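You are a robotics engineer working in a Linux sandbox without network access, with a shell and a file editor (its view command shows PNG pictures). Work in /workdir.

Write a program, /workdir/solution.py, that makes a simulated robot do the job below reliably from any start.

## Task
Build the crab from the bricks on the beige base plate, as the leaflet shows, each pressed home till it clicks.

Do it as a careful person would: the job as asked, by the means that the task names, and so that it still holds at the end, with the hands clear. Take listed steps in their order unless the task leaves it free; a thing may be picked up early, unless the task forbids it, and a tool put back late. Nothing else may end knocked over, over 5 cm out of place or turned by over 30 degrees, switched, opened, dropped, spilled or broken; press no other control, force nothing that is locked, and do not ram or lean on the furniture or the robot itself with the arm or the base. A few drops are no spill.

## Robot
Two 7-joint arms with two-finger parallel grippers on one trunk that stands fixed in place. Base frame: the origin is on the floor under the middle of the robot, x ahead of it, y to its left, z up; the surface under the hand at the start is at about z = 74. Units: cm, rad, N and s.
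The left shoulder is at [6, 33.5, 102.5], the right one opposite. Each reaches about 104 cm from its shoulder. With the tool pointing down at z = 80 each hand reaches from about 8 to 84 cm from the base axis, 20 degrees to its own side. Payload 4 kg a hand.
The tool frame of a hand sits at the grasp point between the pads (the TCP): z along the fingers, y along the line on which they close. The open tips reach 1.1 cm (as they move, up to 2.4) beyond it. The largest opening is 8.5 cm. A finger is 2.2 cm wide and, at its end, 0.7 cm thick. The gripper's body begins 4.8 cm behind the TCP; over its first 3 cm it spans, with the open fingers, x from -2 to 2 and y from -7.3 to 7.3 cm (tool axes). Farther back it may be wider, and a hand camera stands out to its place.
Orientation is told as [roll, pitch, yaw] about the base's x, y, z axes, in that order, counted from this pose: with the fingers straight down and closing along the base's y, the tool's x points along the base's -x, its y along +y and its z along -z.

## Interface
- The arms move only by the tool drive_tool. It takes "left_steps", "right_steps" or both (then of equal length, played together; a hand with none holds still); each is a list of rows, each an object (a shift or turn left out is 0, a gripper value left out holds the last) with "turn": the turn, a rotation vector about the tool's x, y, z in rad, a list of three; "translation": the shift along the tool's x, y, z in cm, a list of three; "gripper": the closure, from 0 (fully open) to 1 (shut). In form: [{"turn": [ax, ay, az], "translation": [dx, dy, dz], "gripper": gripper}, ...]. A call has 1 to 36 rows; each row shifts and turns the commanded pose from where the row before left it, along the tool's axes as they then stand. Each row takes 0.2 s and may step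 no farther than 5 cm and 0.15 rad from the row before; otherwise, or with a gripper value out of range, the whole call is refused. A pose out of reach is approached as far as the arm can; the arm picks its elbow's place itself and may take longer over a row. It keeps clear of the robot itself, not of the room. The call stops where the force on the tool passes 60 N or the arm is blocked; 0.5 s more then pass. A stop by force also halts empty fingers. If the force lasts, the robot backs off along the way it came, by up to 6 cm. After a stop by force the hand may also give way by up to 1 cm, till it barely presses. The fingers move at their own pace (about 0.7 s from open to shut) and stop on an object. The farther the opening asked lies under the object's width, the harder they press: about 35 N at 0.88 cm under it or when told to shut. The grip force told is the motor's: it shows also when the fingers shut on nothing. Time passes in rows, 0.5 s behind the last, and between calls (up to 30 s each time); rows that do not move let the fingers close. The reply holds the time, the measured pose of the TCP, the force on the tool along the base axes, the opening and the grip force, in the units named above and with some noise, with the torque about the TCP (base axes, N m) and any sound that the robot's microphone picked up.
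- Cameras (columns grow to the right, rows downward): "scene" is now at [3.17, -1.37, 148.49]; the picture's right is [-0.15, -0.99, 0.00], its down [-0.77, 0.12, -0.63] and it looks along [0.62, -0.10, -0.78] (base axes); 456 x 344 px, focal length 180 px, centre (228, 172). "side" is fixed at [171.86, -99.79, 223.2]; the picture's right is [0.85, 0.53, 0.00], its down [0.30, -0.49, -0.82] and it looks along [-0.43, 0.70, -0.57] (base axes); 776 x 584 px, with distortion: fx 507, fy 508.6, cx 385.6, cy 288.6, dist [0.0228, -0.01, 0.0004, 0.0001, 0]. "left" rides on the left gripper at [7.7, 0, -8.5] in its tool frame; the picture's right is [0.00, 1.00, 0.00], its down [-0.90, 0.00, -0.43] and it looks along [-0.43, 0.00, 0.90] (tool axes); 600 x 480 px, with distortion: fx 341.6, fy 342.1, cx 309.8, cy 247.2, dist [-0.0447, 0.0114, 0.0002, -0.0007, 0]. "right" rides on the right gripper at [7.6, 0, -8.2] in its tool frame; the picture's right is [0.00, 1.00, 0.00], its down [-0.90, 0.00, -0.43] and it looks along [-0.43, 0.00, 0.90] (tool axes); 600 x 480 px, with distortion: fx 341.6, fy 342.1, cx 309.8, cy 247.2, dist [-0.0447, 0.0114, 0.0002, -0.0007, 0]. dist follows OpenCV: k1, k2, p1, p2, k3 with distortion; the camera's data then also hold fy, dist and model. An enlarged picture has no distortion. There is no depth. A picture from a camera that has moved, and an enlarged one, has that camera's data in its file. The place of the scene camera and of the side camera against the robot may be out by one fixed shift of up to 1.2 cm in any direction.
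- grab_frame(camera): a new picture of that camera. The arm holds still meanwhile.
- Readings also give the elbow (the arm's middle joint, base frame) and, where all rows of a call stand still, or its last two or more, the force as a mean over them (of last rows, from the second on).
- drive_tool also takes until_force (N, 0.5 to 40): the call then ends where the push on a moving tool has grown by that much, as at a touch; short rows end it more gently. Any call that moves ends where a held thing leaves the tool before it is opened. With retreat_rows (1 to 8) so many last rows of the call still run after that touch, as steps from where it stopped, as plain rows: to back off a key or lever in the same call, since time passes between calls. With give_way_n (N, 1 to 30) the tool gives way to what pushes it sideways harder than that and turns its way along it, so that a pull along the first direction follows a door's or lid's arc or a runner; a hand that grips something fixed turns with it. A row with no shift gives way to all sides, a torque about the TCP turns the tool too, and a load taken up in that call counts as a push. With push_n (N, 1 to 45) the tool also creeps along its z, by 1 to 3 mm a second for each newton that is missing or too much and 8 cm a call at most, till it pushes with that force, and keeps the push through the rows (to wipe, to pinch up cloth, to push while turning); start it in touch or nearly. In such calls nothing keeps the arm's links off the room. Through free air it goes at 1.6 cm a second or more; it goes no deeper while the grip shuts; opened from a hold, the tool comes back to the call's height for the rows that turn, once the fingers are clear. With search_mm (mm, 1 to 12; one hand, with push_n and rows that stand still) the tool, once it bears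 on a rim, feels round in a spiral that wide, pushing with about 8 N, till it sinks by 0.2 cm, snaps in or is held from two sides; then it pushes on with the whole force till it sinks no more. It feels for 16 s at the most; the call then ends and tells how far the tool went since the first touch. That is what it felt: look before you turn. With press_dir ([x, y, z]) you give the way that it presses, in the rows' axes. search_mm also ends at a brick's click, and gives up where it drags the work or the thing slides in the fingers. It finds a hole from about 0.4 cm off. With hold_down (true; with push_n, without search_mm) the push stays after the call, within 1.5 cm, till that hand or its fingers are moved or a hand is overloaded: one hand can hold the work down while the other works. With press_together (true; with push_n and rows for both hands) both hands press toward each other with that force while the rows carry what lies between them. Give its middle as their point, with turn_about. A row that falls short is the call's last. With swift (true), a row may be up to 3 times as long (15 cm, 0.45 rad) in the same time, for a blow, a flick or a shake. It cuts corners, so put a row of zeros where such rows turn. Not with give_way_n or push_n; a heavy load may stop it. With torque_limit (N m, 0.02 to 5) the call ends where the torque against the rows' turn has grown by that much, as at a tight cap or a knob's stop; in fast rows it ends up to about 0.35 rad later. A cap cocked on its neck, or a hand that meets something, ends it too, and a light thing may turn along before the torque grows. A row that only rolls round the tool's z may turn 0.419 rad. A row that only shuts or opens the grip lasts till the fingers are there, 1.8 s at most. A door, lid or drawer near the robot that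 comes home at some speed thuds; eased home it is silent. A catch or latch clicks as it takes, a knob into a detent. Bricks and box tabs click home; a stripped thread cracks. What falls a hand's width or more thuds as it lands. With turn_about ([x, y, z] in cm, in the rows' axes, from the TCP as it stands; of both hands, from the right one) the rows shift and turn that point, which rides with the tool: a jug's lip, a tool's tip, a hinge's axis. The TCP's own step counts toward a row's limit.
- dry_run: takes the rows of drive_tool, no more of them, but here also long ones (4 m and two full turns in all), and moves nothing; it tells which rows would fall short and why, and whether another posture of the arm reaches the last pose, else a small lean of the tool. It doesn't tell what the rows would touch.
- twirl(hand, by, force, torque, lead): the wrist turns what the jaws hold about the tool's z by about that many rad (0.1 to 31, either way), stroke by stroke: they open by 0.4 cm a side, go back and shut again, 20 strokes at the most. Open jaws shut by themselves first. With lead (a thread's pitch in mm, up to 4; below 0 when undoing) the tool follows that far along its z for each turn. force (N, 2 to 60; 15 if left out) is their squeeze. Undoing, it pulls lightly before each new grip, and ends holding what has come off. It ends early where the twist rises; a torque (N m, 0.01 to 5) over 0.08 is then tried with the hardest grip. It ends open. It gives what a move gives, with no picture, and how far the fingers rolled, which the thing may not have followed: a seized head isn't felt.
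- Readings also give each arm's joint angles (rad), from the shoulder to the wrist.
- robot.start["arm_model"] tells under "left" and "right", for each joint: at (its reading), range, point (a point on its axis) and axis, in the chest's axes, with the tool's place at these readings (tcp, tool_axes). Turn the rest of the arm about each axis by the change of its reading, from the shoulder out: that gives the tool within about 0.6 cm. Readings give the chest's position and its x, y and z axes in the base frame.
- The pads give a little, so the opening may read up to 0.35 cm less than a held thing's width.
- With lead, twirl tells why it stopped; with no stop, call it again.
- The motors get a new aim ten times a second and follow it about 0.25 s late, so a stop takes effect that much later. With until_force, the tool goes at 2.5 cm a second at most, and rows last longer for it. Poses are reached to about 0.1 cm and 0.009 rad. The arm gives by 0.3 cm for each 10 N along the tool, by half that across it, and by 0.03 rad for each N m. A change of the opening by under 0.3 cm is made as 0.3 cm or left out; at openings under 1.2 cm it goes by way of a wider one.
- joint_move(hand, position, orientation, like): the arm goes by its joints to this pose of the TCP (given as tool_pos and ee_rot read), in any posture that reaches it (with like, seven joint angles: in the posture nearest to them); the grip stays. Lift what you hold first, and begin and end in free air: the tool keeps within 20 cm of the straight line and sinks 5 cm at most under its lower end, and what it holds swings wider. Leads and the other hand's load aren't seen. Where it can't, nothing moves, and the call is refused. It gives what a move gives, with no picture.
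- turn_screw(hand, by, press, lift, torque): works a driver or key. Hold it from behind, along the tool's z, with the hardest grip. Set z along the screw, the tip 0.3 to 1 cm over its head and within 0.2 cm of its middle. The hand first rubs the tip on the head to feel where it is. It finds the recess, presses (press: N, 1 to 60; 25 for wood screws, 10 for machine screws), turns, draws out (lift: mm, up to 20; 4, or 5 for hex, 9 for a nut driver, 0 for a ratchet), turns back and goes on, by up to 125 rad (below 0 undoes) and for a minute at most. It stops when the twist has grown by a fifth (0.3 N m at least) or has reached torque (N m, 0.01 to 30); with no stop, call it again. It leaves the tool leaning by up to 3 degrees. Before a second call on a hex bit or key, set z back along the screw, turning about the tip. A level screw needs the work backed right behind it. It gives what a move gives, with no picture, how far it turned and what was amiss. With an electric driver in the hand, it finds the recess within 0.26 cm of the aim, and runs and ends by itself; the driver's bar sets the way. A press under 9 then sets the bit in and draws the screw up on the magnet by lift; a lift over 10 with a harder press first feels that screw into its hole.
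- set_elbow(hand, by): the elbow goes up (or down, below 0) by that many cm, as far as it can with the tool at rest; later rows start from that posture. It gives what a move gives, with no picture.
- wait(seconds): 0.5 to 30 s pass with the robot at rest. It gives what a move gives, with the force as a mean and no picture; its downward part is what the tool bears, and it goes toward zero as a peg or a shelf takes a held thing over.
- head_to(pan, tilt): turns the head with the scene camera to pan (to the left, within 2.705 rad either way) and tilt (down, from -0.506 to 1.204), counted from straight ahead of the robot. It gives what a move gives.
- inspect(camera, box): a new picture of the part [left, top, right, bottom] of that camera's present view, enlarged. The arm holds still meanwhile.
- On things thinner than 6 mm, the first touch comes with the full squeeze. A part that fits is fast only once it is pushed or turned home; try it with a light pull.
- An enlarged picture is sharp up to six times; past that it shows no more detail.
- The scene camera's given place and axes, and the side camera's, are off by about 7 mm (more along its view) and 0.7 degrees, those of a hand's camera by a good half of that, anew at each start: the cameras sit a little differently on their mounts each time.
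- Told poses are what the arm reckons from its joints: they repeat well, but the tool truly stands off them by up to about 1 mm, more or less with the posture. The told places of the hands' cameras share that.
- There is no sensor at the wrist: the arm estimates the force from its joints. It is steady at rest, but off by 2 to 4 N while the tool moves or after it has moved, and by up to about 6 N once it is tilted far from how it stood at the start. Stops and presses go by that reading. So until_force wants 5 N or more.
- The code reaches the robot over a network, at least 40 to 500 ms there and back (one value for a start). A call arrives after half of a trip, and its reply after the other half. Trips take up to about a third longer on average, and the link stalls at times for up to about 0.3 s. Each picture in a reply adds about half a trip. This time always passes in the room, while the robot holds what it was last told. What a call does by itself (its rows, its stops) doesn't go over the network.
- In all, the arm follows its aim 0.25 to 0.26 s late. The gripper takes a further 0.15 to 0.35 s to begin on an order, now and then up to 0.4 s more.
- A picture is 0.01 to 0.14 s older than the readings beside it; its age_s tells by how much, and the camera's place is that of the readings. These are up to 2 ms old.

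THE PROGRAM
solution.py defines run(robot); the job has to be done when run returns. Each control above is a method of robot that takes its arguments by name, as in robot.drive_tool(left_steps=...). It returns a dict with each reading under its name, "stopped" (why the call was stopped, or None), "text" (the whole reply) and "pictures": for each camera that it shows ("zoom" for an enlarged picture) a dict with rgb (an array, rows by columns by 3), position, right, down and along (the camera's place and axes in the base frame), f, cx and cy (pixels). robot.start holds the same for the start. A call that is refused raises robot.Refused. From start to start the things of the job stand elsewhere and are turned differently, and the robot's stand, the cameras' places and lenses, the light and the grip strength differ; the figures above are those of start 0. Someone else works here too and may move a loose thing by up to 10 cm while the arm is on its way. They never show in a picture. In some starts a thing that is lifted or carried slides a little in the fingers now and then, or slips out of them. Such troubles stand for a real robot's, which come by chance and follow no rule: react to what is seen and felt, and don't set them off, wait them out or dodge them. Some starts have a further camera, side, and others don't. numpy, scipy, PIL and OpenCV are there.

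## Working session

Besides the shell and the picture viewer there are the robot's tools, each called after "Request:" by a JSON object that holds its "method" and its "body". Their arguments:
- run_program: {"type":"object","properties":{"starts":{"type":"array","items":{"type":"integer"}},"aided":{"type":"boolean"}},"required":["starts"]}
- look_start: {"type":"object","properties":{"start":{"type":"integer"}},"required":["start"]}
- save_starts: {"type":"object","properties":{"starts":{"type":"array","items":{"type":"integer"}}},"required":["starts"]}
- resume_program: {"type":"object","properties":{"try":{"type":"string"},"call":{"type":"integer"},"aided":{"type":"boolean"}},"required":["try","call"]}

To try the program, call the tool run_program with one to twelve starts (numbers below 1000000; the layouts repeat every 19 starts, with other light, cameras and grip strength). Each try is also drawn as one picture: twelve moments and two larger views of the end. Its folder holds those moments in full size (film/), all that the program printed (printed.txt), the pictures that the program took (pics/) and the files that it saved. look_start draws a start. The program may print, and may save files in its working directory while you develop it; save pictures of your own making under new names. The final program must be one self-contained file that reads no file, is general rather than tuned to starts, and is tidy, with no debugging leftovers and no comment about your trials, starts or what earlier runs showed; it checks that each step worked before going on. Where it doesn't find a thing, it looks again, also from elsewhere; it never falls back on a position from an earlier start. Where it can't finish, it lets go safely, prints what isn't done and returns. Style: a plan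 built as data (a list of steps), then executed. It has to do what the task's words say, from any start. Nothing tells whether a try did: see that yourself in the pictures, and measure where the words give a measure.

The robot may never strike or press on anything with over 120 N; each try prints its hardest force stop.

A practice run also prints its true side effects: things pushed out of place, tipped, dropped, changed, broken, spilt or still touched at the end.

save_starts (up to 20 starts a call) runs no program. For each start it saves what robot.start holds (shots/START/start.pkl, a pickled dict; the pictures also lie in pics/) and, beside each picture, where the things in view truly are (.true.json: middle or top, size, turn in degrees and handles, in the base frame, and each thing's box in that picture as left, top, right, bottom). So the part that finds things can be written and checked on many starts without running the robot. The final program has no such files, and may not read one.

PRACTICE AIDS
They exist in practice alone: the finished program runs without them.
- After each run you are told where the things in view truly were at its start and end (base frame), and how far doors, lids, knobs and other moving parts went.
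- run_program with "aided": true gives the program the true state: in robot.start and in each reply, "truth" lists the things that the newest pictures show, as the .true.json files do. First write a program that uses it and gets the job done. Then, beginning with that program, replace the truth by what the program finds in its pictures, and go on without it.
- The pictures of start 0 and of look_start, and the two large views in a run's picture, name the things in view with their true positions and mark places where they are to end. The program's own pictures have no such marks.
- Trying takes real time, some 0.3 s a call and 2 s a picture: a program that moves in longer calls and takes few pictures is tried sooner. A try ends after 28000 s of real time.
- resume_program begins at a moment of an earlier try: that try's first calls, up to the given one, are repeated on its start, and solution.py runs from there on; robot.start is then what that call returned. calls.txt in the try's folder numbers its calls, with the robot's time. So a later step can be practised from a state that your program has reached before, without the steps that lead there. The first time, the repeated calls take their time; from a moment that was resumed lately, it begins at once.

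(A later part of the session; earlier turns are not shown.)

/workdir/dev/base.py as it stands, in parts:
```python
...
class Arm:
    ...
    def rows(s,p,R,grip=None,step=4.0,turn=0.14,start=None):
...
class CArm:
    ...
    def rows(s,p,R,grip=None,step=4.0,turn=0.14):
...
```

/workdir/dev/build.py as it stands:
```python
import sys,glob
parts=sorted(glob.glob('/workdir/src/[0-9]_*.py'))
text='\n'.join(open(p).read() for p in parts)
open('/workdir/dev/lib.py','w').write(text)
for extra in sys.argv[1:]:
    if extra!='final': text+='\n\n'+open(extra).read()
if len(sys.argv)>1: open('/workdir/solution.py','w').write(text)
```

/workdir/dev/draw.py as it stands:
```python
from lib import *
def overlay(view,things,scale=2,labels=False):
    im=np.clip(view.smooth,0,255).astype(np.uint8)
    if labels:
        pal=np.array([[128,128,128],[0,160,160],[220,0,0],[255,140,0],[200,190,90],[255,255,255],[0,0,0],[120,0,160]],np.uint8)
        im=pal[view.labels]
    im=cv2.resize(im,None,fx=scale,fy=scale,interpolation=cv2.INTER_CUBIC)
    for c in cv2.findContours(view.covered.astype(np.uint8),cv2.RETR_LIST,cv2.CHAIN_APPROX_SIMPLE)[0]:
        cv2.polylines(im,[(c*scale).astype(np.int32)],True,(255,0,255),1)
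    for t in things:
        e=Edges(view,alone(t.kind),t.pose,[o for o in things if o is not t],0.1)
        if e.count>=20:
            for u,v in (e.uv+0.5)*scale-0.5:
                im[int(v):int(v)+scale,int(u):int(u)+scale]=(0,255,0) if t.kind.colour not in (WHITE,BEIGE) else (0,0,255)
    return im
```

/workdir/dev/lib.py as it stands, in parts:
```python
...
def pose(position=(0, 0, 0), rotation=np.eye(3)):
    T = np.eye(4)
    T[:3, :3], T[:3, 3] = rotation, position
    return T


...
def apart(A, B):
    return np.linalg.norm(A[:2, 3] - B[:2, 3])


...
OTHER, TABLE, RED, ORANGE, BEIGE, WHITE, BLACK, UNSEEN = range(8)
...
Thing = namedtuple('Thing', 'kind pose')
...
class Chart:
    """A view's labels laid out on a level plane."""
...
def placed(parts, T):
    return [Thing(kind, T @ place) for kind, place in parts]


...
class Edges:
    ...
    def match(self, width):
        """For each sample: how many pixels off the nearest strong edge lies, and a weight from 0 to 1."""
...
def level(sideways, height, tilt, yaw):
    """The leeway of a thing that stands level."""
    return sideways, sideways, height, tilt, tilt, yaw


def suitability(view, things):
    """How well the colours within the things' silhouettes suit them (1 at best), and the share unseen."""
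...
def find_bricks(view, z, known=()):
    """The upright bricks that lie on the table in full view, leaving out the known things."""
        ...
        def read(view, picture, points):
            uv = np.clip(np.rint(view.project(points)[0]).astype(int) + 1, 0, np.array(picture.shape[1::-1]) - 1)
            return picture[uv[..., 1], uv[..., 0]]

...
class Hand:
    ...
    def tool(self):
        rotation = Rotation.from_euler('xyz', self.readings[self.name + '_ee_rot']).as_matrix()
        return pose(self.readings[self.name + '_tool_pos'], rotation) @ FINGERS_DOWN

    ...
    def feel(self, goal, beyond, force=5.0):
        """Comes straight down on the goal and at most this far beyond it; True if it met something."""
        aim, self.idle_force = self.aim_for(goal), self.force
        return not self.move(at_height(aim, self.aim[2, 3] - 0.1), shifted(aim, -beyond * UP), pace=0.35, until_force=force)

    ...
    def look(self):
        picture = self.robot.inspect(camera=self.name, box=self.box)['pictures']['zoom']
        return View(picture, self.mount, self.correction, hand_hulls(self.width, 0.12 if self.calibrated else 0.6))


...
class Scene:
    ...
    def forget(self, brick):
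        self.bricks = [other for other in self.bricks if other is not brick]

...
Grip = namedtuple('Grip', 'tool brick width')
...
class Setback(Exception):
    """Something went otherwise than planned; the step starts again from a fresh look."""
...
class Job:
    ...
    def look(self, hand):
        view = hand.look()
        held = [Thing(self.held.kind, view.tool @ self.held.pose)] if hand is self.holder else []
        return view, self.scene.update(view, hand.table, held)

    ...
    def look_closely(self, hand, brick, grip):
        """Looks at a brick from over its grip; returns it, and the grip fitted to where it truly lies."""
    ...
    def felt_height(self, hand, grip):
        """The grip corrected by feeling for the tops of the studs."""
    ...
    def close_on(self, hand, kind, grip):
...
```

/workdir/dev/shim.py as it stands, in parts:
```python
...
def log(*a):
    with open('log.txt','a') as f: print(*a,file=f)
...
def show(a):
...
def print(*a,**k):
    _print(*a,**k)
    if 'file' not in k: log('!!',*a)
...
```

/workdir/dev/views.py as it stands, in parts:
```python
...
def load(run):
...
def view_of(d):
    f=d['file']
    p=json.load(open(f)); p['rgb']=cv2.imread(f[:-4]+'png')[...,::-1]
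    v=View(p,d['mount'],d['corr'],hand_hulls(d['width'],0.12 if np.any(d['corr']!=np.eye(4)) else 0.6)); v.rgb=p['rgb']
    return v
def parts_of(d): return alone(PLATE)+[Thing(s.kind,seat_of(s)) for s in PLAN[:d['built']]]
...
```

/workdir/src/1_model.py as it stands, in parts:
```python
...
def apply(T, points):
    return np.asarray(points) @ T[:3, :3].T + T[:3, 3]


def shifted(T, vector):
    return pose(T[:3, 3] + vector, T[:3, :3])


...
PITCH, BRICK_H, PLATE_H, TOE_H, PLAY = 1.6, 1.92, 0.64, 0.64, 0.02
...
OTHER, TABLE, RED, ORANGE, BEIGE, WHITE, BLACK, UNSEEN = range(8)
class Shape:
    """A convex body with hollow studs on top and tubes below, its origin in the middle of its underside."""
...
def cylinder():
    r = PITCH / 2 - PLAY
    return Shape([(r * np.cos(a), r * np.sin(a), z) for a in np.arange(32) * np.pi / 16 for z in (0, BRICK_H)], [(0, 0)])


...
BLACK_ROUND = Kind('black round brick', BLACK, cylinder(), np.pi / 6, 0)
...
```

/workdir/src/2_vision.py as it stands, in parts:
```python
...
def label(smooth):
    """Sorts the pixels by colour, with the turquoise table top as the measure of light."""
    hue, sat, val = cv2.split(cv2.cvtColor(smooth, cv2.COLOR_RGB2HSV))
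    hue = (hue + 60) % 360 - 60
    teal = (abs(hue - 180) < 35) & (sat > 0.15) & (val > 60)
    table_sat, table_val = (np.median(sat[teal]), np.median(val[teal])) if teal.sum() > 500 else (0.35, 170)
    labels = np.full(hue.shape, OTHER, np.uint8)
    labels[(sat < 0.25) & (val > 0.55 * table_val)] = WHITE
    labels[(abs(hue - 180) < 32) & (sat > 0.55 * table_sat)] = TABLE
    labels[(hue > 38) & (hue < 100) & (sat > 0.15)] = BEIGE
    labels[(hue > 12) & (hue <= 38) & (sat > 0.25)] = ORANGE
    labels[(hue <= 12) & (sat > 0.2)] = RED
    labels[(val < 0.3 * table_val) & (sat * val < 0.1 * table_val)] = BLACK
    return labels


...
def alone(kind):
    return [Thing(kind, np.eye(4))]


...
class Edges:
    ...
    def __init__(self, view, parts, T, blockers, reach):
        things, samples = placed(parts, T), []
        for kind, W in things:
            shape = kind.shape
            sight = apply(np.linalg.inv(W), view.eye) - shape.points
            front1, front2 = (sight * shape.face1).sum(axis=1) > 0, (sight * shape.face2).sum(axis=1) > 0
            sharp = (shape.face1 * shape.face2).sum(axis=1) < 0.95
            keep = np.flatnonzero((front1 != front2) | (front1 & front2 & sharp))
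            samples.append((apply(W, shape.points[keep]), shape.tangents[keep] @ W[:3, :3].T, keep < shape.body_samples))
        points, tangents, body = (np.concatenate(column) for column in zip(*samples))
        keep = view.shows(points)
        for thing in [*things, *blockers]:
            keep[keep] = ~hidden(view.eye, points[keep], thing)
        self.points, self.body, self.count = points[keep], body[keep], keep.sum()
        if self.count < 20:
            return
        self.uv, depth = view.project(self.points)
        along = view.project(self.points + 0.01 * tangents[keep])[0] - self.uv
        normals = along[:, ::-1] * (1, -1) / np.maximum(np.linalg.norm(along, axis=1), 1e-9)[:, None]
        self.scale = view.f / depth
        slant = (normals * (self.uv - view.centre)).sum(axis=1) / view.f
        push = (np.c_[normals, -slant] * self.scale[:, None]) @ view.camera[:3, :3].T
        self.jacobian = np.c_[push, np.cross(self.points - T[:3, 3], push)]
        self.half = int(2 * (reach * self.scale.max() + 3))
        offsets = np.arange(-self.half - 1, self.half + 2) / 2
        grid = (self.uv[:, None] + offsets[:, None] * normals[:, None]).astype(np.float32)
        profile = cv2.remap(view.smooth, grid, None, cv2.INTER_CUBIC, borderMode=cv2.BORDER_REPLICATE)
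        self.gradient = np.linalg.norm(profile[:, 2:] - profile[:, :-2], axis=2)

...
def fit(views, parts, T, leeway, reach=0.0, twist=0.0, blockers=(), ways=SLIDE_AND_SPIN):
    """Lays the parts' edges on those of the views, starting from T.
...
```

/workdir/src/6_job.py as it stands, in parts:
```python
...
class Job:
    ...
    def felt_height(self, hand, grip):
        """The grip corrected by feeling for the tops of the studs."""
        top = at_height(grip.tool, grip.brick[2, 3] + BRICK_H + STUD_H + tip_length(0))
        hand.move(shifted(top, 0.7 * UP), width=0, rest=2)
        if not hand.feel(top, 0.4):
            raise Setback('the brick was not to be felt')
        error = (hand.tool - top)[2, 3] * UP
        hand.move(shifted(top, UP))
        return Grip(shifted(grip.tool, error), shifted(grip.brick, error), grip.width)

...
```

View /workdir/dev/a.png

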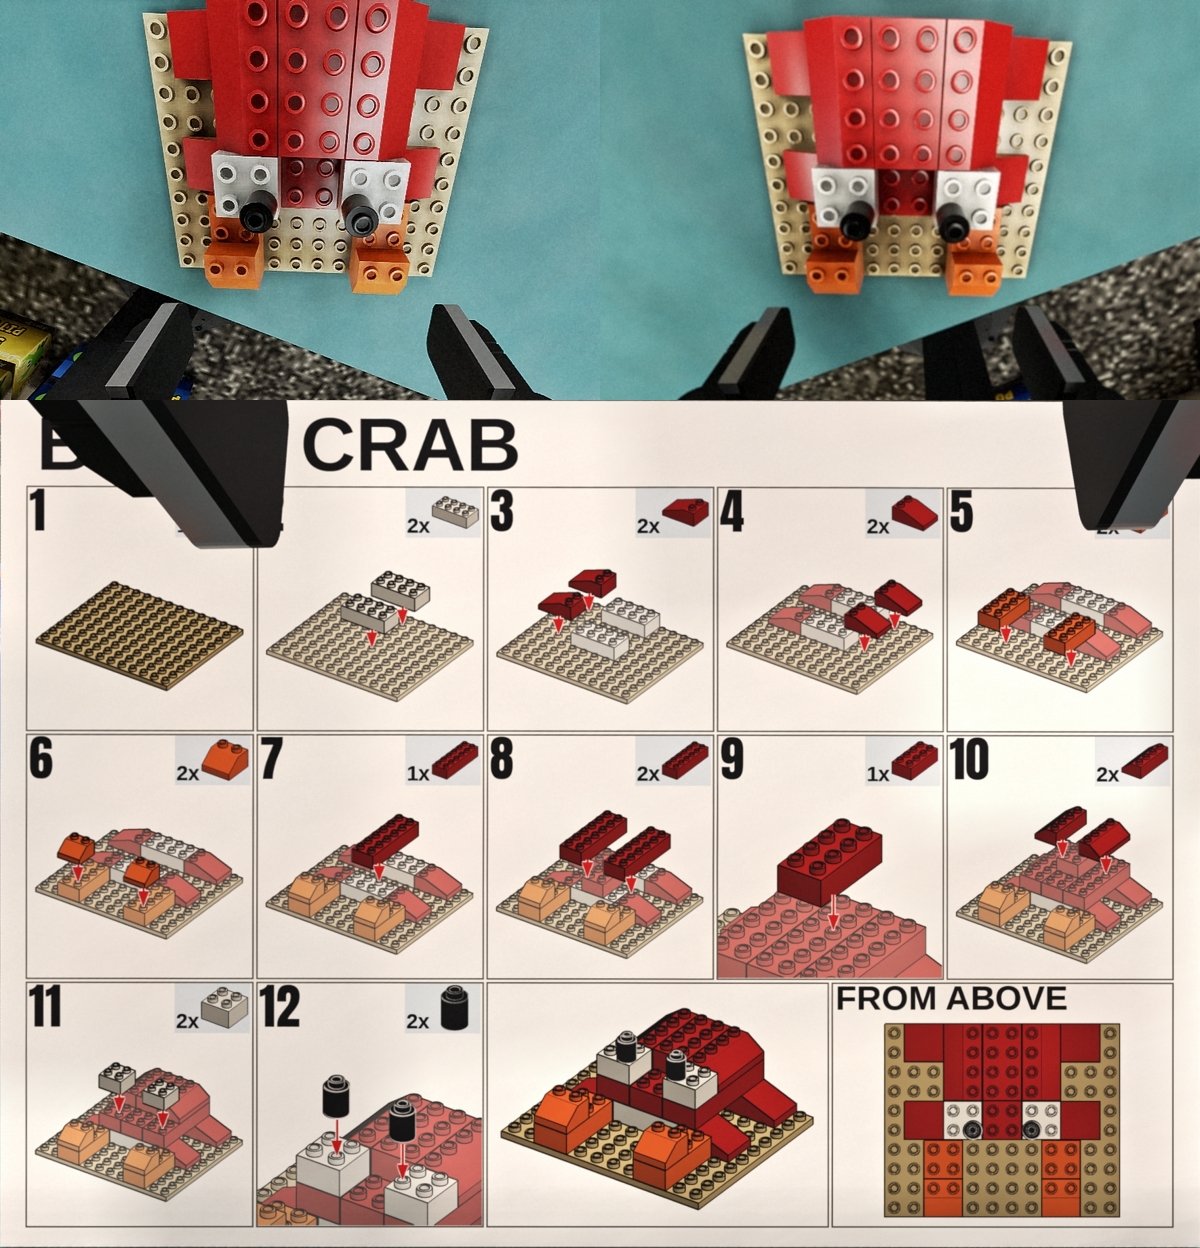

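```bash
cd /workdir && cat > dev/R <<'E'
#!/usr/bin/env python
# per-brick summary of runs:  R [-v] runs/...
import sys,re,ast
verbose='-v' in sys.argv
for run in [a for a in sys.argv[1:] if a!='-v']:
    L=open(run+'/log.txt').read().split('\n')
    built=0; rows={}; last=''
    fmax=0
    for l in L:
        m=re.match(r'== state (\d+) built (\d+)',l)
        if m: built=int(m.group(2)); rows.setdefault(built,dict(at=m.group(1),click=0,press=0,off='',F=0,ev=[],rings=0))
        r=rows.get(built) or rows.setdefault(-1,dict(at=0,click=0,press=0,off='',F=0,ev=[],rings=0))
        m=re.match(r'    \.(\d+) (\d+) \w (\d+).*F (\[.*?\]) w ([\d.]+) ([\d.]+)',l)
        if m:
            F=ast.literal_eval(m.group(4)); r['F']=max(r['F'],F[2]); fmax=max(fmax,sum(f*f for f in F)**.5); t=m.group(2); n=m.group(1)
            if 'click' in l: r['click']+=1; r['at_click']=F[2]
            if 'thud' in l: r['ev'].append('thud#'+n)
            if 'held thing' in l: r['ev'].append('left#'+n)
            if last=='find_studs' and int(m.group(3))>15: r['rings']+=1
            if float(m.group(5))>1.2 and float(m.group(6))>15: grip=m.group(6)
        if l.startswith('> '): last=l.split()[1]
        if l.startswith('> press'): r['press']+=1
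        if l.startswith('< stand_back'): r['off']=re.sub(r' +',' ',l[13:])
        if l.startswith('!!'): r['ev'].append('#%s '%n+l[3:].replace('trying again, as ','').replace(' brick',''))
        if l.startswith(('Traceback','  File')) or 'Error' in l: r['ev'].append(l)
    print(run,'t',t,'grip',grip,'Fmax %.0f'%fmax,[l for l in L if l.startswith('end')])
    print('  clicks',''.join(str(r['click']) for b,r in sorted(rows.items()) if b>=0),'presses',''.join(str(r['press']) for b,r in sorted(rows.items()) if b>=0),'rings',''.join(str(min(9,r['rings'])) for b,r in sorted(rows.items()) if b>=0))
    for b,r in sorted(rows.items()):
        if verbose: print('  ',b,'#%s'%r['at'],'F',r['F'],r['off'],*r['ev'])
        elif r['ev']: print('  ',b,'; '.join(r['ev'])[:600])
E
chmod +x dev/R; dev/R -v runs/020_start1 runs/020_start2 | cut -c1-130
cat > dev/t12.py <<'E'
import sys; sys.path.insert(0,'/workdir/dev')
from views import *
import lib
D=load('runs/020_start1'); d=D[515]; v=view_of(d)
_f=lib.fit
def f(*a,**k):
    r=_f(*a,**k); print(a[2][:3,3].round(2),r.pose[:3,3].round(2),r[1:]); return r
lib.fit=f
print(find_bricks(v,d['table'],placed(parts_of(d),d['work'])))
c=Chart(v,75,(57,-2.5),(4,4),.125); print('\n'.join(''.join('?.robWK '[x] for x in r) for r in c.labels))
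E
python dev/t12.py
```

```text
runs/020_start1 t 1191 grip 37.4 Fmax 31 ['end #617 1692s real, cpu 114']
  clicks 11111111111111111111 presses 00000000000110000000 rings 11111111111111111111
   -1 #0 F 3.5 
   0 #38 F 26.0 [ 0.01 -0.003 -0.009 -0.001 -0.001 -0. ]
   1 #75 F 28.0 [ 0.01 -0.001 0. 0.002 -0.003 -0.001]
   2 #103 F 23.1 [-0.028 -0.013 0.092 -0.004 -0.013 -0.001]
   3 #121 F 19.3 [-0.03 -0.003 0.09 -0.003 -0.009 -0.002]
   4 #138 F 14.3 [-0.032 -0.002 0.092 0.003 -0.009 -0.002]
   5 #165 F 18.9 [ 0.003 -0.006 0.03 -0.002 -0.011 -0.002]
   6 #204 F 20.9 [-0.021 0.006 -0.014 0.001 -0. -0.001]
   7 #221 F 21.2 [-0.025 0.014 -0.029 0.005 -0. 0. ]
   8 #248 F 11.1 [ 0.055 -0.011 -0.018 -0.001 -0.012 -0.002]
   9 #264 F 10.5 [ 0.047 -0.012 -0.016 -0.003 -0.011 -0.001]
   10 #298 F 27.3 [-0.009 0.004 -0.014 0.002 -0.001 -0. ]
   11 #316 F 22.0 [-0.064 0.02 -0.101 0.007 0.009 0. ] #320 the was not to be felt
   12 #350 F 31.2 [-0.066 -0.012 -0.099 -0.004 0.009 0.001]
   13 #389 F 24.3 [-0.036 0.004 -0.059 -0. 0.002 -0.001]
   14 #417 F 24.9 [-0.009 0.005 -0.044 0.002 -0.005 -0.003]
   15 #435 F 26.7 [ 0.045 -0.012 -0.038 -0.003 -0.003 -0.003]
   16 #463 F 9.6 [-0.009 -0.002 -0.01 -0.002 0.003 -0.002]
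   17 #479 F 11.3 [-0. -0.004 0.011 -0.003 0.002 -0. ]
   18 #503 F 9.5 [-0.023 -0.013 -0.044 -0.003 0. 0. ] #514 the black round is not where it was seen #518 the black round is not wh
   19 #540 F 9.6 [-0.034 0.01 -0.064 0.004 -0.004 -0. ] #551 the black round is not where it was seen #555 the black round is not 
runs/020_start2 t 1183 grip 25.4 Fmax 28 ['end #642 1615s real, cpu 118']
  clicks 11111111111111111111 presses 00000000000110000000 rings 11111111211111111211
   -1 #0 F 2.8 
   0 #38 F 24.8 [-0.01 0.004 0.042 0.003 -0.004 -0.001] #54 the fingers missed the white 2x4 #59 the white 2x4 is not where it was
   1 #91 F 28.0 [ 0.003 0. 0.008 0. -0.002 -0. ]
   2 #131 F 14.7 [-0.013 -0.01 0.051 -0.005 -0.006 -0.003]
   3 #148 F 19.9 [-0.013 -0.002 0.037 -0. -0.007 -0.001]
   4 #165 F 17.7 [ 0.017 0.001 -0.017 0.001 -0.007 -0.003]
   5 #190 F 20.3 [ 0.056 -0.013 -0.072 -0.005 -0.011 -0.002]
   6 #217 F 18.9 [ 0.031 0.003 0.054 -0. -0. -0.002]
   7 #234 F 22.6 [ 0.032 0.013 0.052 0.005 -0.001 -0.001]
   8 #261 F 9.5 [-0.03 -0.002 0.121 -0.002 -0.012 -0.006]
   9 #279 F 10.2 [-0.017 -0.011 0.104 -0.002 -0.016 -0.002]
   10 #305 F 21.7 [ 0.047 -0.004 -0.08 0.001 -0.005 -0.002]
   11 #323 F 22.4 [ 0.058 0.032 -0.1 0.013 -0.008 -0.001]
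   12 #350 F 24.6 [ 0.074 -0.039 -0.125 -0.014 -0.011 -0.001]
   13 #388 F 25.7 [-0.034 -0.008 0.018 -0.001 0.009 -0.003]
   14 #416 F 23.3 [-0.032 0.009 -0.075 0.004 -0.016 -0.007]
   15 #434 F 18.5 [ 0.071 -0.014 -0.091 -0.006 0.003 -0.002]
   16 #461 F 11.0 [0.022 0.002 0.066 0.006 0.005 0.004]
   17 #477 F 8.8 [ 0.047 0.006 0.122 0.004 0.001 -0.003]
   18 #503 F 9.1 [-0.031 0.025 -0.136 0.007 -0.008 -0. ] #519 the black round has slid in the fingers #531 the black round has sli
   19 #565 F 8.8 [-0.106 0.019 -0.19 0.001 0.002 0. ] #581 the black round has slid in the fingers #593 the black round has slid i
[47.73 15.95 74.06] [47.73 15.95 74.06] (0.0, 0.0, 0.0)
[]
................................
................................
................................
................................
................................
................................
.............W.W................
............WWWWW...............
..........WWWWWWWWW.............
.........W???WW?WWWW............
.........???K?WW?WWW............
........W??K?WWWW?WWW...........
........W??KWWWWWK?WW...........
........W??KWWWWKK?WWK..........
........W??K?WW?KKWW?KK.........
.........W?KKKKKKKW?KKKKK.......
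..........WW?KKK????KKKKK.......
..........WW????????KKKKK.......
............??????KKKKKK........
................KK..KKKK........
.....................KK.........
................................
................................
................................
................................
................................
................................
................................
................................
................................
................................
................................
```

```bash
cd /workdir && python - <<'E'
import re
def sub(f,a,b):
    s=open(f).read(); assert s.count(a)==1,(f,a,s.count(a)); open(f,'w').write(s.replace(a,b))
sub('src/2_vision.py',"labels[(val < 0.3 * table_val) & (sat * val < 0.1 * table_val)] = BLACK","labels[(val < 0.33 * table_val) & ((sat * val < 0.1 * table_val) | (labels == TABLE))] = BLACK")
sub('src/2_vision.py',"""            keep = np.flatnonzero((front1 != front2) | (front1 & front2 & sharp))
            samples.append((apply(W, shape.points[keep]), shape.tangents[keep] @ W[:3, :3].T, keep < shape.body_samples))
""","""            keep = np.flatnonzero((front1 != front2) | (front1 & front2 & sharp))
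            # Of a black body only the contour is sure to show.
            body = (keep < shape.body_samples) & ((front1 != front2)[keep] | (kind.colour != BLACK))
            samples.append((apply(W, shape.points[keep]), shape.tangents[keep] @ W[:3, :3].T, body))
""")
sub('src/1_model.py',"""    r = PITCH / 2 - PLAY
    return Shape([(r * np.cos(a), r * np.sin(a), z) for a in np.arange(32) * np.pi / 16 for z in (0, BRICK_H)], [(0, 0)])""",
"""    \"\"\"A round brick, less what its rounded rims take off its contour.\"\"\"
    r, angles = PITCH / 2 - 2 * PLAY, np.arange(64) * np.pi / 32
    return Shape([(r * np.cos(a), r * np.sin(a), z) for a in angles for z in (2 * PLAY, BRICK_H)], [(0, 0)])""")
sub('src/6_job.py',"if not hand.feel(top, 0.4):","if not hand.feel(top, 0.9):")
E
python dev/build.py; python dev/t12.py | head -3; cat > dev/t13.py <<'E'
import sys; sys.path.insert(0,'/workdir/dev')
from views import *
for run in sys.argv[1:]:
  D=load(run)
  for n,d in D.items():
    if d['held'] and d['held'].kind is BLACK_ROUND and D.get(n-2,{}).get('built',0)>=0:
        v=view_of(d); work=placed(parts_of(d),d['work']); T=v.tool@d['held'].pose
        x,y,z=v.tool[:3,:3].T
        ways = np.array([np.r_[x, 0, 0, 0], np.r_[z, 0, 0, 0], np.r_[0, 0, 0, y]])
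        a=fit([v],alone(BLACK_ROUND),T,(.08,.1,.06,.003,.008,0),blockers=work)
        out=[]
        for off in (0,.3):
            T2=shifted(T,off*x)
            a2=fit([v],alone(BLACK_ROUND),T2,(.08,.1,.06,.003,.008,0),blockers=work)
            b=fit([v],alone(BLACK_ROUND),T2,(0.2, 0.15, 0.4, 0.005, 0.08, 0), 0.8, 0.15, work, ways)
            out+=[(np.linalg.inv(v.tool)@r.pose-d['held'].pose)[:3,3].round(2).tolist().__str__()+' %.2f %.0f |'%(r.outline,r.evidence) for r in (a2,b)]
        print(n,*out)
E
python dev/t13.py runs/020_start1 runs/020_start2
```

```text
[48.07 -4.05 74.06] [47.62 -3.75 74.05] (np.float64(0.45453017327955886), np.float64(0.41606803501866674), np.float64(1.7192797469973402))
[59.1  -0.71 74.06] [59.08 -0.73 74.07] (np.float64(0.7305278707890479), np.float64(0.7169946200199862), np.float64(47.54919300299794))
[47.85 15.83 74.06] [47.41 15.68 74.06] (np.float64(0.4475001649881915), np.float64(0.4475001649881915), np.float64(1.7100059395748946))
532 [-0.06, 0.0, -0.03] 0.82 19 | [-0.06, 0.0, 0.0] 0.83 21 | [0.3, -0.01, -0.0] 0.32 -15 | [-0.02, 0.0, -0.05] 0.81 20 |
534 [-0.01, 0.0, -0.01] 0.87 23 | [-0.01, 0.0, 0.04] 0.88 25 | [0.25, 0.02, -0.02] 0.36 -10 | [0.03, 0.0, -0.02] 0.88 24 |
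605 [-0.11, 0.01, -0.06] 0.76 17 | [-0.02, 0.01, -0.24] 0.81 20 | [0.33, 0.02, 0.02] 0.33 -13 | [-0.04, 0.0, -0.16] 0.81 20 |
607 [-0.01, 0.0, -0.02] 0.83 20 | [0.01, 0.01, -0.02] 0.86 22 | [0.26, -0.0, -0.02] 0.27 -16 | [0.05, 0.01, -0.09] 0.86 22 |
520 [-0.08, 0.05, -0.02] 0.74 5 | [-0.14, 0.04, 0.06] 0.79 6 | [0.26, 0.01, -0.01] 0.25 -20 | [-0.05, 0.04, -0.07] 0.74 3 |
522 [-0.08, 0.05, -0.02] 0.76 7 | [-0.13, 0.04, 0.06] 0.80 8 | [0.32, 0.01, 0.01] 0.28 -19 | [-0.07, 0.04, -0.03] 0.75 6 |
532 [-0.08, 0.05, -0.02] 0.76 6 | [-0.14, 0.05, 0.05] 0.79 7 | [0.33, 0.03, 0.01] 0.31 -18 | [-0.07, 0.05, -0.05] 0.75 6 |
534 [-0.09, 0.05, -0.02] 0.75 6 | [-0.14, 0.05, 0.06] 0.80 8 | [0.28, 0.01, -0.01] 0.30 -18 | [-0.07, 0.05, -0.05] 0.75 6 |
544 [-0.09, 0.05, -0.02] 0.77 7 | [-0.17, 0.04, 0.08] 0.79 8 | [0.27, -0.02, -0.01] 0.27 -19 | [-0.09, 0.04, -0.03] 0.76 5 |
546 [-0.09, 0.05, -0.02] 0.77 7 | [-0.16, 0.04, 0.08] 0.80 8 | [0.33, -0.0, 0.01] 0.28 -19 | [-0.09, 0.05, -0.03] 0.74 6 |
556 [-0.06, 0.05, -0.01] 0.81 9 | [-0.11, 0.05, 0.07] 0.80 10 | [0.34, -0.01, 0.01] 0.28 -20 | [-0.03, 0.05, -0.04] 0.79 9 |
558 [-0.02, 0.01, 0.0] 0.80 7 | [-0.07, 0.02, 0.11] 0.79 8 | [0.26, 0.01, -0.01] 0.22 -22 | [-0.01, 0.02, 0.01] 0.79 8 |
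582 [-0.1, 0.06, -0.03] 0.72 4 | [-0.17, 0.05, 0.08] 0.75 6 | [0.28, 0.02, -0.01] 0.23 -21 | [-0.09, 0.06, -0.04] 0.70 3 |
584 [-0.11, 0.05, -0.03] 0.73 5 | [-0.17, 0.05, 0.06] 0.76 5 | [0.33, -0.0, 0.01] 0.27 -18 | [-0.09, 0.05, -0.06] 0.73 4 |
594 [-0.09, 0.05, -0.03] 0.72 5 | [-0.16, 0.05, 0.08] 0.75 7 | [0.24, 0.01, -0.02] 0.28 -19 | [-0.08, 0.05, -0.05] 0.72 4 |
596 [-0.1, 0.06, -0.02] 0.74 5 | [-0.16, 0.05, 0.07] 0.78 8 | [0.33, -0.0, 0.01] 0.26 -20 | [-0.09, 0.06, -0.04] 0.74 4 |
606 [-0.09, 0.05, -0.03] 0.70 4 | [-0.15, 0.04, 0.05] 0.73 5 | [0.3, 0.03, 0.0] 0.23 -21 | [-0.08, 0.04, -0.06] 0.69 3 |
608 [-0.1, 0.04, -0.02] 0.73 4 | [-0.17, 0.04, 0.08] 0.79 7 | [0.33, 0.01, 0.01] 0.27 -18 | [-0.1, 0.04, -0.03] 0.72 3 |
618 [-0.1, 0.05, -0.03] 0.70 5 | [-0.15, 0.06, 0.06] 0.74 6 | [0.26, -0.04, -0.01] 0.25 -19 | [-0.07, 0.07, -0.06] 0.71 3 |
620 [-0.1, 0.05, -0.03] 0.76 6 | [-0.17, 0.06, 0.08] 0.79 8 | [0.33, -0.0, 0.01] 0.27 -20 | [-0.08, 0.06, -0.03] 0.71 4 |
630 [-0.04, 0.06, -0.01] 0.75 6 | [-0.1, 0.06, 0.09] 0.75 7 | [0.36, -0.01, 0.01] 0.21 -22 | [-0.01, 0.07, -0.03] 0.73 5 |
632 [-0.02, -0.0, 0.0] 0.82 8 | [-0.09, -0.0, 0.13] 0.81 10 | [0.27, -0.03, -0.01] 0.31 -18 | [-0.01, 0.0, 0.02] 0.76 7 |
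```

```bash
cd /workdir && cat dev/t10.py; cat > dev/t14.py <<'E'
import sys; sys.path.insert(0,'/workdir/dev')
from views import *
import lib
for run in sys.argv[1:]:
  D=load(run)
  for n,d in D.items():
    if d['held'] or (d['built']>2 and d['built']<18): continue
    v=view_of(d); known=placed(parts_of(d),d['work']) if d['work'] is not None else []
    out=[]
    for b in find_bricks(v,d['table'],known):
        if b.kind is BLACK_ROUND:
            r=fit([v],alone(b.kind),b.pose,level(1,.1,.005,0))
            out.append('(%.1f %.1f o%.2f s%.2f c%.2f)'%(*b.pose[:2,3],r.outline,r.support,suitability(v,[b])[0]))
    if out: print(n,*out)
E
python dev/t14.py runs/020_start1 runs/020_start2
```

```text
import sys,time,os; sys.path.insert(0,'/workdir/dev')
from draw import *; from data import *
rows=[]
for i in sorted(map(int,os.listdir('/workdir/shots'))):
  for cam in ('left','right'):
    p,s=start_pic(i,cam)
    tool=pose(s[cam+'_tool_pos'],Rotation.from_euler('xyz',s[cam+'_ee_rot']).as_matrix())@FINGERS_DOWN
    axes=np.array([p['right'],p['down'],p['along']]).T
    mount=np.linalg.inv(tool)@pose(p['position'],Rotation.from_matrix(axes).as_matrix())
    v=View(p,mount,np.eye(4),hand_hulls(8.5,0.6))
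    W=find_work(v,alone(PLATE),74.0)
    B=find_bricks(v,74.0,[Thing(PLATE,W)] if W is not None else [])
    for b in B:
        e=Edges(v,alone(b.kind),b.pose,[o for o in B if o is not b],0.1)
        if e.count<20: continue
        o,w=e.match(0.04); rows.append((round(w.mean(),2),round(w[e.body].mean(),2),round(w[~e.body].mean(),2),i,cam,b.kind.name,b.pose[:2,3].round().tolist(),round(np.median(e.scale))))
rows.sort(); print(len(rows))
for r in rows[:28]: print(*r)
print(np.percentile([r[0] for r in rows],[10,25,50,75]))
8 (58.7 25.1 o0.81 s0.69 c0.59) (52.6 27.6 o0.80 s0.69 c0.65)
12 (58.8 25.0 o0.76 s0.71 c0.62)
14 (59.1 24.7 o0.78 s0.68 c0.67) (53.1 27.1 o0.77 s0.67 c0.64)
16 (59.3 25.2 o0.81 s0.69 c0.73) (53.3 27.6 o0.80 s0.71 c0.71)
34 (59.0 25.0 o0.83 s0.70 c0.58) (52.8 27.5 o0.82 s0.71 c0.64)
50 (59.0 25.0 o0.82 s0.72 c0.75)
506 (58.9 25.0 o0.84 s0.76 c0.72) (52.8 27.5 o0.82 s0.70 c0.74)
515 (59.1 -0.7 o0.73 s0.72 c0.41)
517 (59.1 -0.8 o0.89 s0.74 c0.85)
519 (59.0 -0.7 o0.72 s0.73 c0.36)
521 (59.1 -0.8 o0.88 s0.75 c0.86)
523 (59.0 -0.7 o0.71 s0.71 c0.34)
525 (59.0 -0.8 o0.89 s0.75 c0.87)
527 (59.0 -0.7 o0.84 s0.76 c0.85)
543 (58.9 25.0 o0.82 s0.70 c0.75)
552 (57.4 -1.1 o0.73 s0.72 c0.40)
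554 (57.4 -1.2 o0.88 s0.77 c0.84)
556 (57.4 -1.1 o0.68 s0.69 c0.32)
558 (57.4 -1.2 o0.88 s0.75 c0.84)
560 (57.4 -1.2 o0.70 s0.70 c0.32)
562 (57.4 -1.2 o0.89 s0.75 c0.83)
564 (57.4 -1.2 o0.70 s0.70 c0.34)
568 (57.5 -1.1 o0.91 s0.76 c0.79)
575 (57.6 -1.3 o0.84 s0.74 c0.62)
582 (57.5 -1.2 o0.69 s0.69 c0.34)
586 (57.5 -1.1 o0.89 s0.77 c0.79)
593 (57.6 -1.3 o0.84 s0.76 c0.49)
600 (57.4 -1.2 o0.84 s0.76 c0.77)
8 (67.0 17.3 o0.72 s0.61 c0.62) (60.2 25.3 o0.74 s0.63 c0.59)
12 (66.9 17.4 o0.75 s0.67 c0.60) (60.2 25.3 o0.76 s0.68 c0.73)
14 (66.4 17.4 o0.77 s0.66 c0.60) (59.6 25.4 o0.71 s0.61 c0.77)
16 (66.6 16.9 o0.65 s0.58 c0.44) (59.8 24.9 o0.73 s0.64 c0.81)
27 (47.3 -41.6 o0.52 s0.49 c0.41)
31 (66.7 17.2 o0.69 s0.62 c0.55)
34 (66.7 17.2 o0.71 s0.61 c0.60) (59.9 25.2 o0.73 s0.62 c0.62)
38 (66.6 17.2 o0.73 s0.64 c0.71)
50 (59.8 25.2 o0.74 s0.62 c0.79)
60 (59.9 25.2 o0.75 s0.63 c0.81)
66 (66.6 17.2 o0.68 s0.61 c0.64) (59.8 25.3 o0.64 s0.56 c0.71)
97 (66.6 17.2 o0.67 s0.63 c0.57)
100 (66.7 17.2 o0.69 s0.59 c0.60) (59.9 25.2 o0.73 s0.64 c0.61)
104 (66.6 17.2 o0.73 s0.65 c0.69)
506 (66.6 17.2 o0.61 s0.64 c0.20) (59.8 25.2 o0.75 s0.64 c0.74)
515 (54.6 -2.4 o0.77 s0.63 c0.75)
527 (69.6 -27.0 o0.72 s0.62 c0.88)
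539 (56.1 -28.5 o0.70 s0.63 c0.63)
551 (69.5 -26.9 o0.72 s0.66 c0.82)
568 (66.7 17.2 o0.78 s0.66 c0.73)
577 (54.5 -2.5 o0.78 s0.66 c0.75)
589 (69.6 -27.0 o0.74 s0.63 c0.88)
601 (55.1 -27.4 o0.76 s0.64 c0.88)
613 (55.1 -27.4 o0.75 s0.66 c0.87)
625 (57.6 -28.5 o0.74 s0.67 c0.80)
```

```bash
cd /workdir && cat > dev/ed.py <<'E'
def sub(f,a,b):
    f=[p for p in __import__('glob').glob('/workdir/src/*') if '/%s_'%f in p][0] if len(f)==1 else f
    s=open(f).read(); assert s.count(a)==1,(f,a,s.count(a)); open(f,'w').write(s.replace(a,b))
E
python - <<'E'
import sys; sys.path.insert(0,'dev')
from ed import sub
sub('2',"AREA_LOW, AREA_SIZE =","""# The least outline, support and suitability at which a brick of a given colour counts as seen.
SEEN_AT = {RED: (0.47, 0.47, 0.3), ORANGE: (0.47, 0.47, 0.3), WHITE: (0.47, 0.43, 0.3), BLACK: (0.57, 0.5, 0.12)}
AREA_LOW, AREA_SIZE =""")
sub('2',"""        if result.outline < 0.47 or result.support < (0.43 if colour == WHITE else 0.47) or unseen > 0.05 \\
                or suits < (0.15 if colour == BLACK else 0.3):
""","""        if unseen > 0.05 or np.less((result.outline, result.support, suits), SEEN_AT[colour]).any():
""")
sub('6',"""        for found in self.look(hand)[1]:
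            if found.kind is brick.kind and apart(found.pose, brick.pose) < 1.5:
""","""        view, seen = self.look(hand)
        if all(apart(thing.pose, brick.pose) > 1.5 for thing in seen):
            # Glare may hide a brick's colour, but not its edges.
            spins = brick.kind is not BLACK_ROUND
            result = fit([view], alone(brick.kind), brick.pose, level(1, 0.1, 0.005, 0.3 * spins), 0.6, 0.15 * spins)
            if min(result.outline, result.support) > 0.55:
                seen = [Thing(brick.kind, result.pose)]
        for found in seen:
            if found.kind is brick.kind and apart(found.pose, brick.pose) < 1.5:
""")
sub('6',"""        brick, grip = self.look_closely(hand, brick, grip)
        if by_studs:
            grip = self.felt_height(hand, grip)
        self.close_on(hand, brick.kind, grip)
        self.scene.forget(brick)
""","""        grip = self.look_closely(hand, brick, grip)
        self.close_on(hand, brick.kind, self.felt_height(hand, grip) if by_studs else grip)
        self.scene.forget(grip.brick)
""")
sub('6',"return found, Grip(T @","return Grip(T @")
sub('6',"returns it, and the grip fitted to where it truly lies.","returns the grip fitted to where the brick truly lies.")
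sub('6',"""        self.scene.forget(brick)
        raise Setback('the %s is not where""","""        self.scene.forget(brick.pose, [thing for thing in seen])
        raise Setback('the %s is not where""")
sub('6',"[thing for thing in seen])","seen)")
sub('4',"""    def forget(self, brick):
        self.bricks = [other for other in self.bricks if other is not brick]
""","""    def forget(self, place, but=()):
        self.bricks = [brick for brick in self.bricks if apart(brick.pose, place) > 1 or any(brick is b for b in but)]
""")
E
python dev/build.py dev/shim.py
```

```text
(no output)
```

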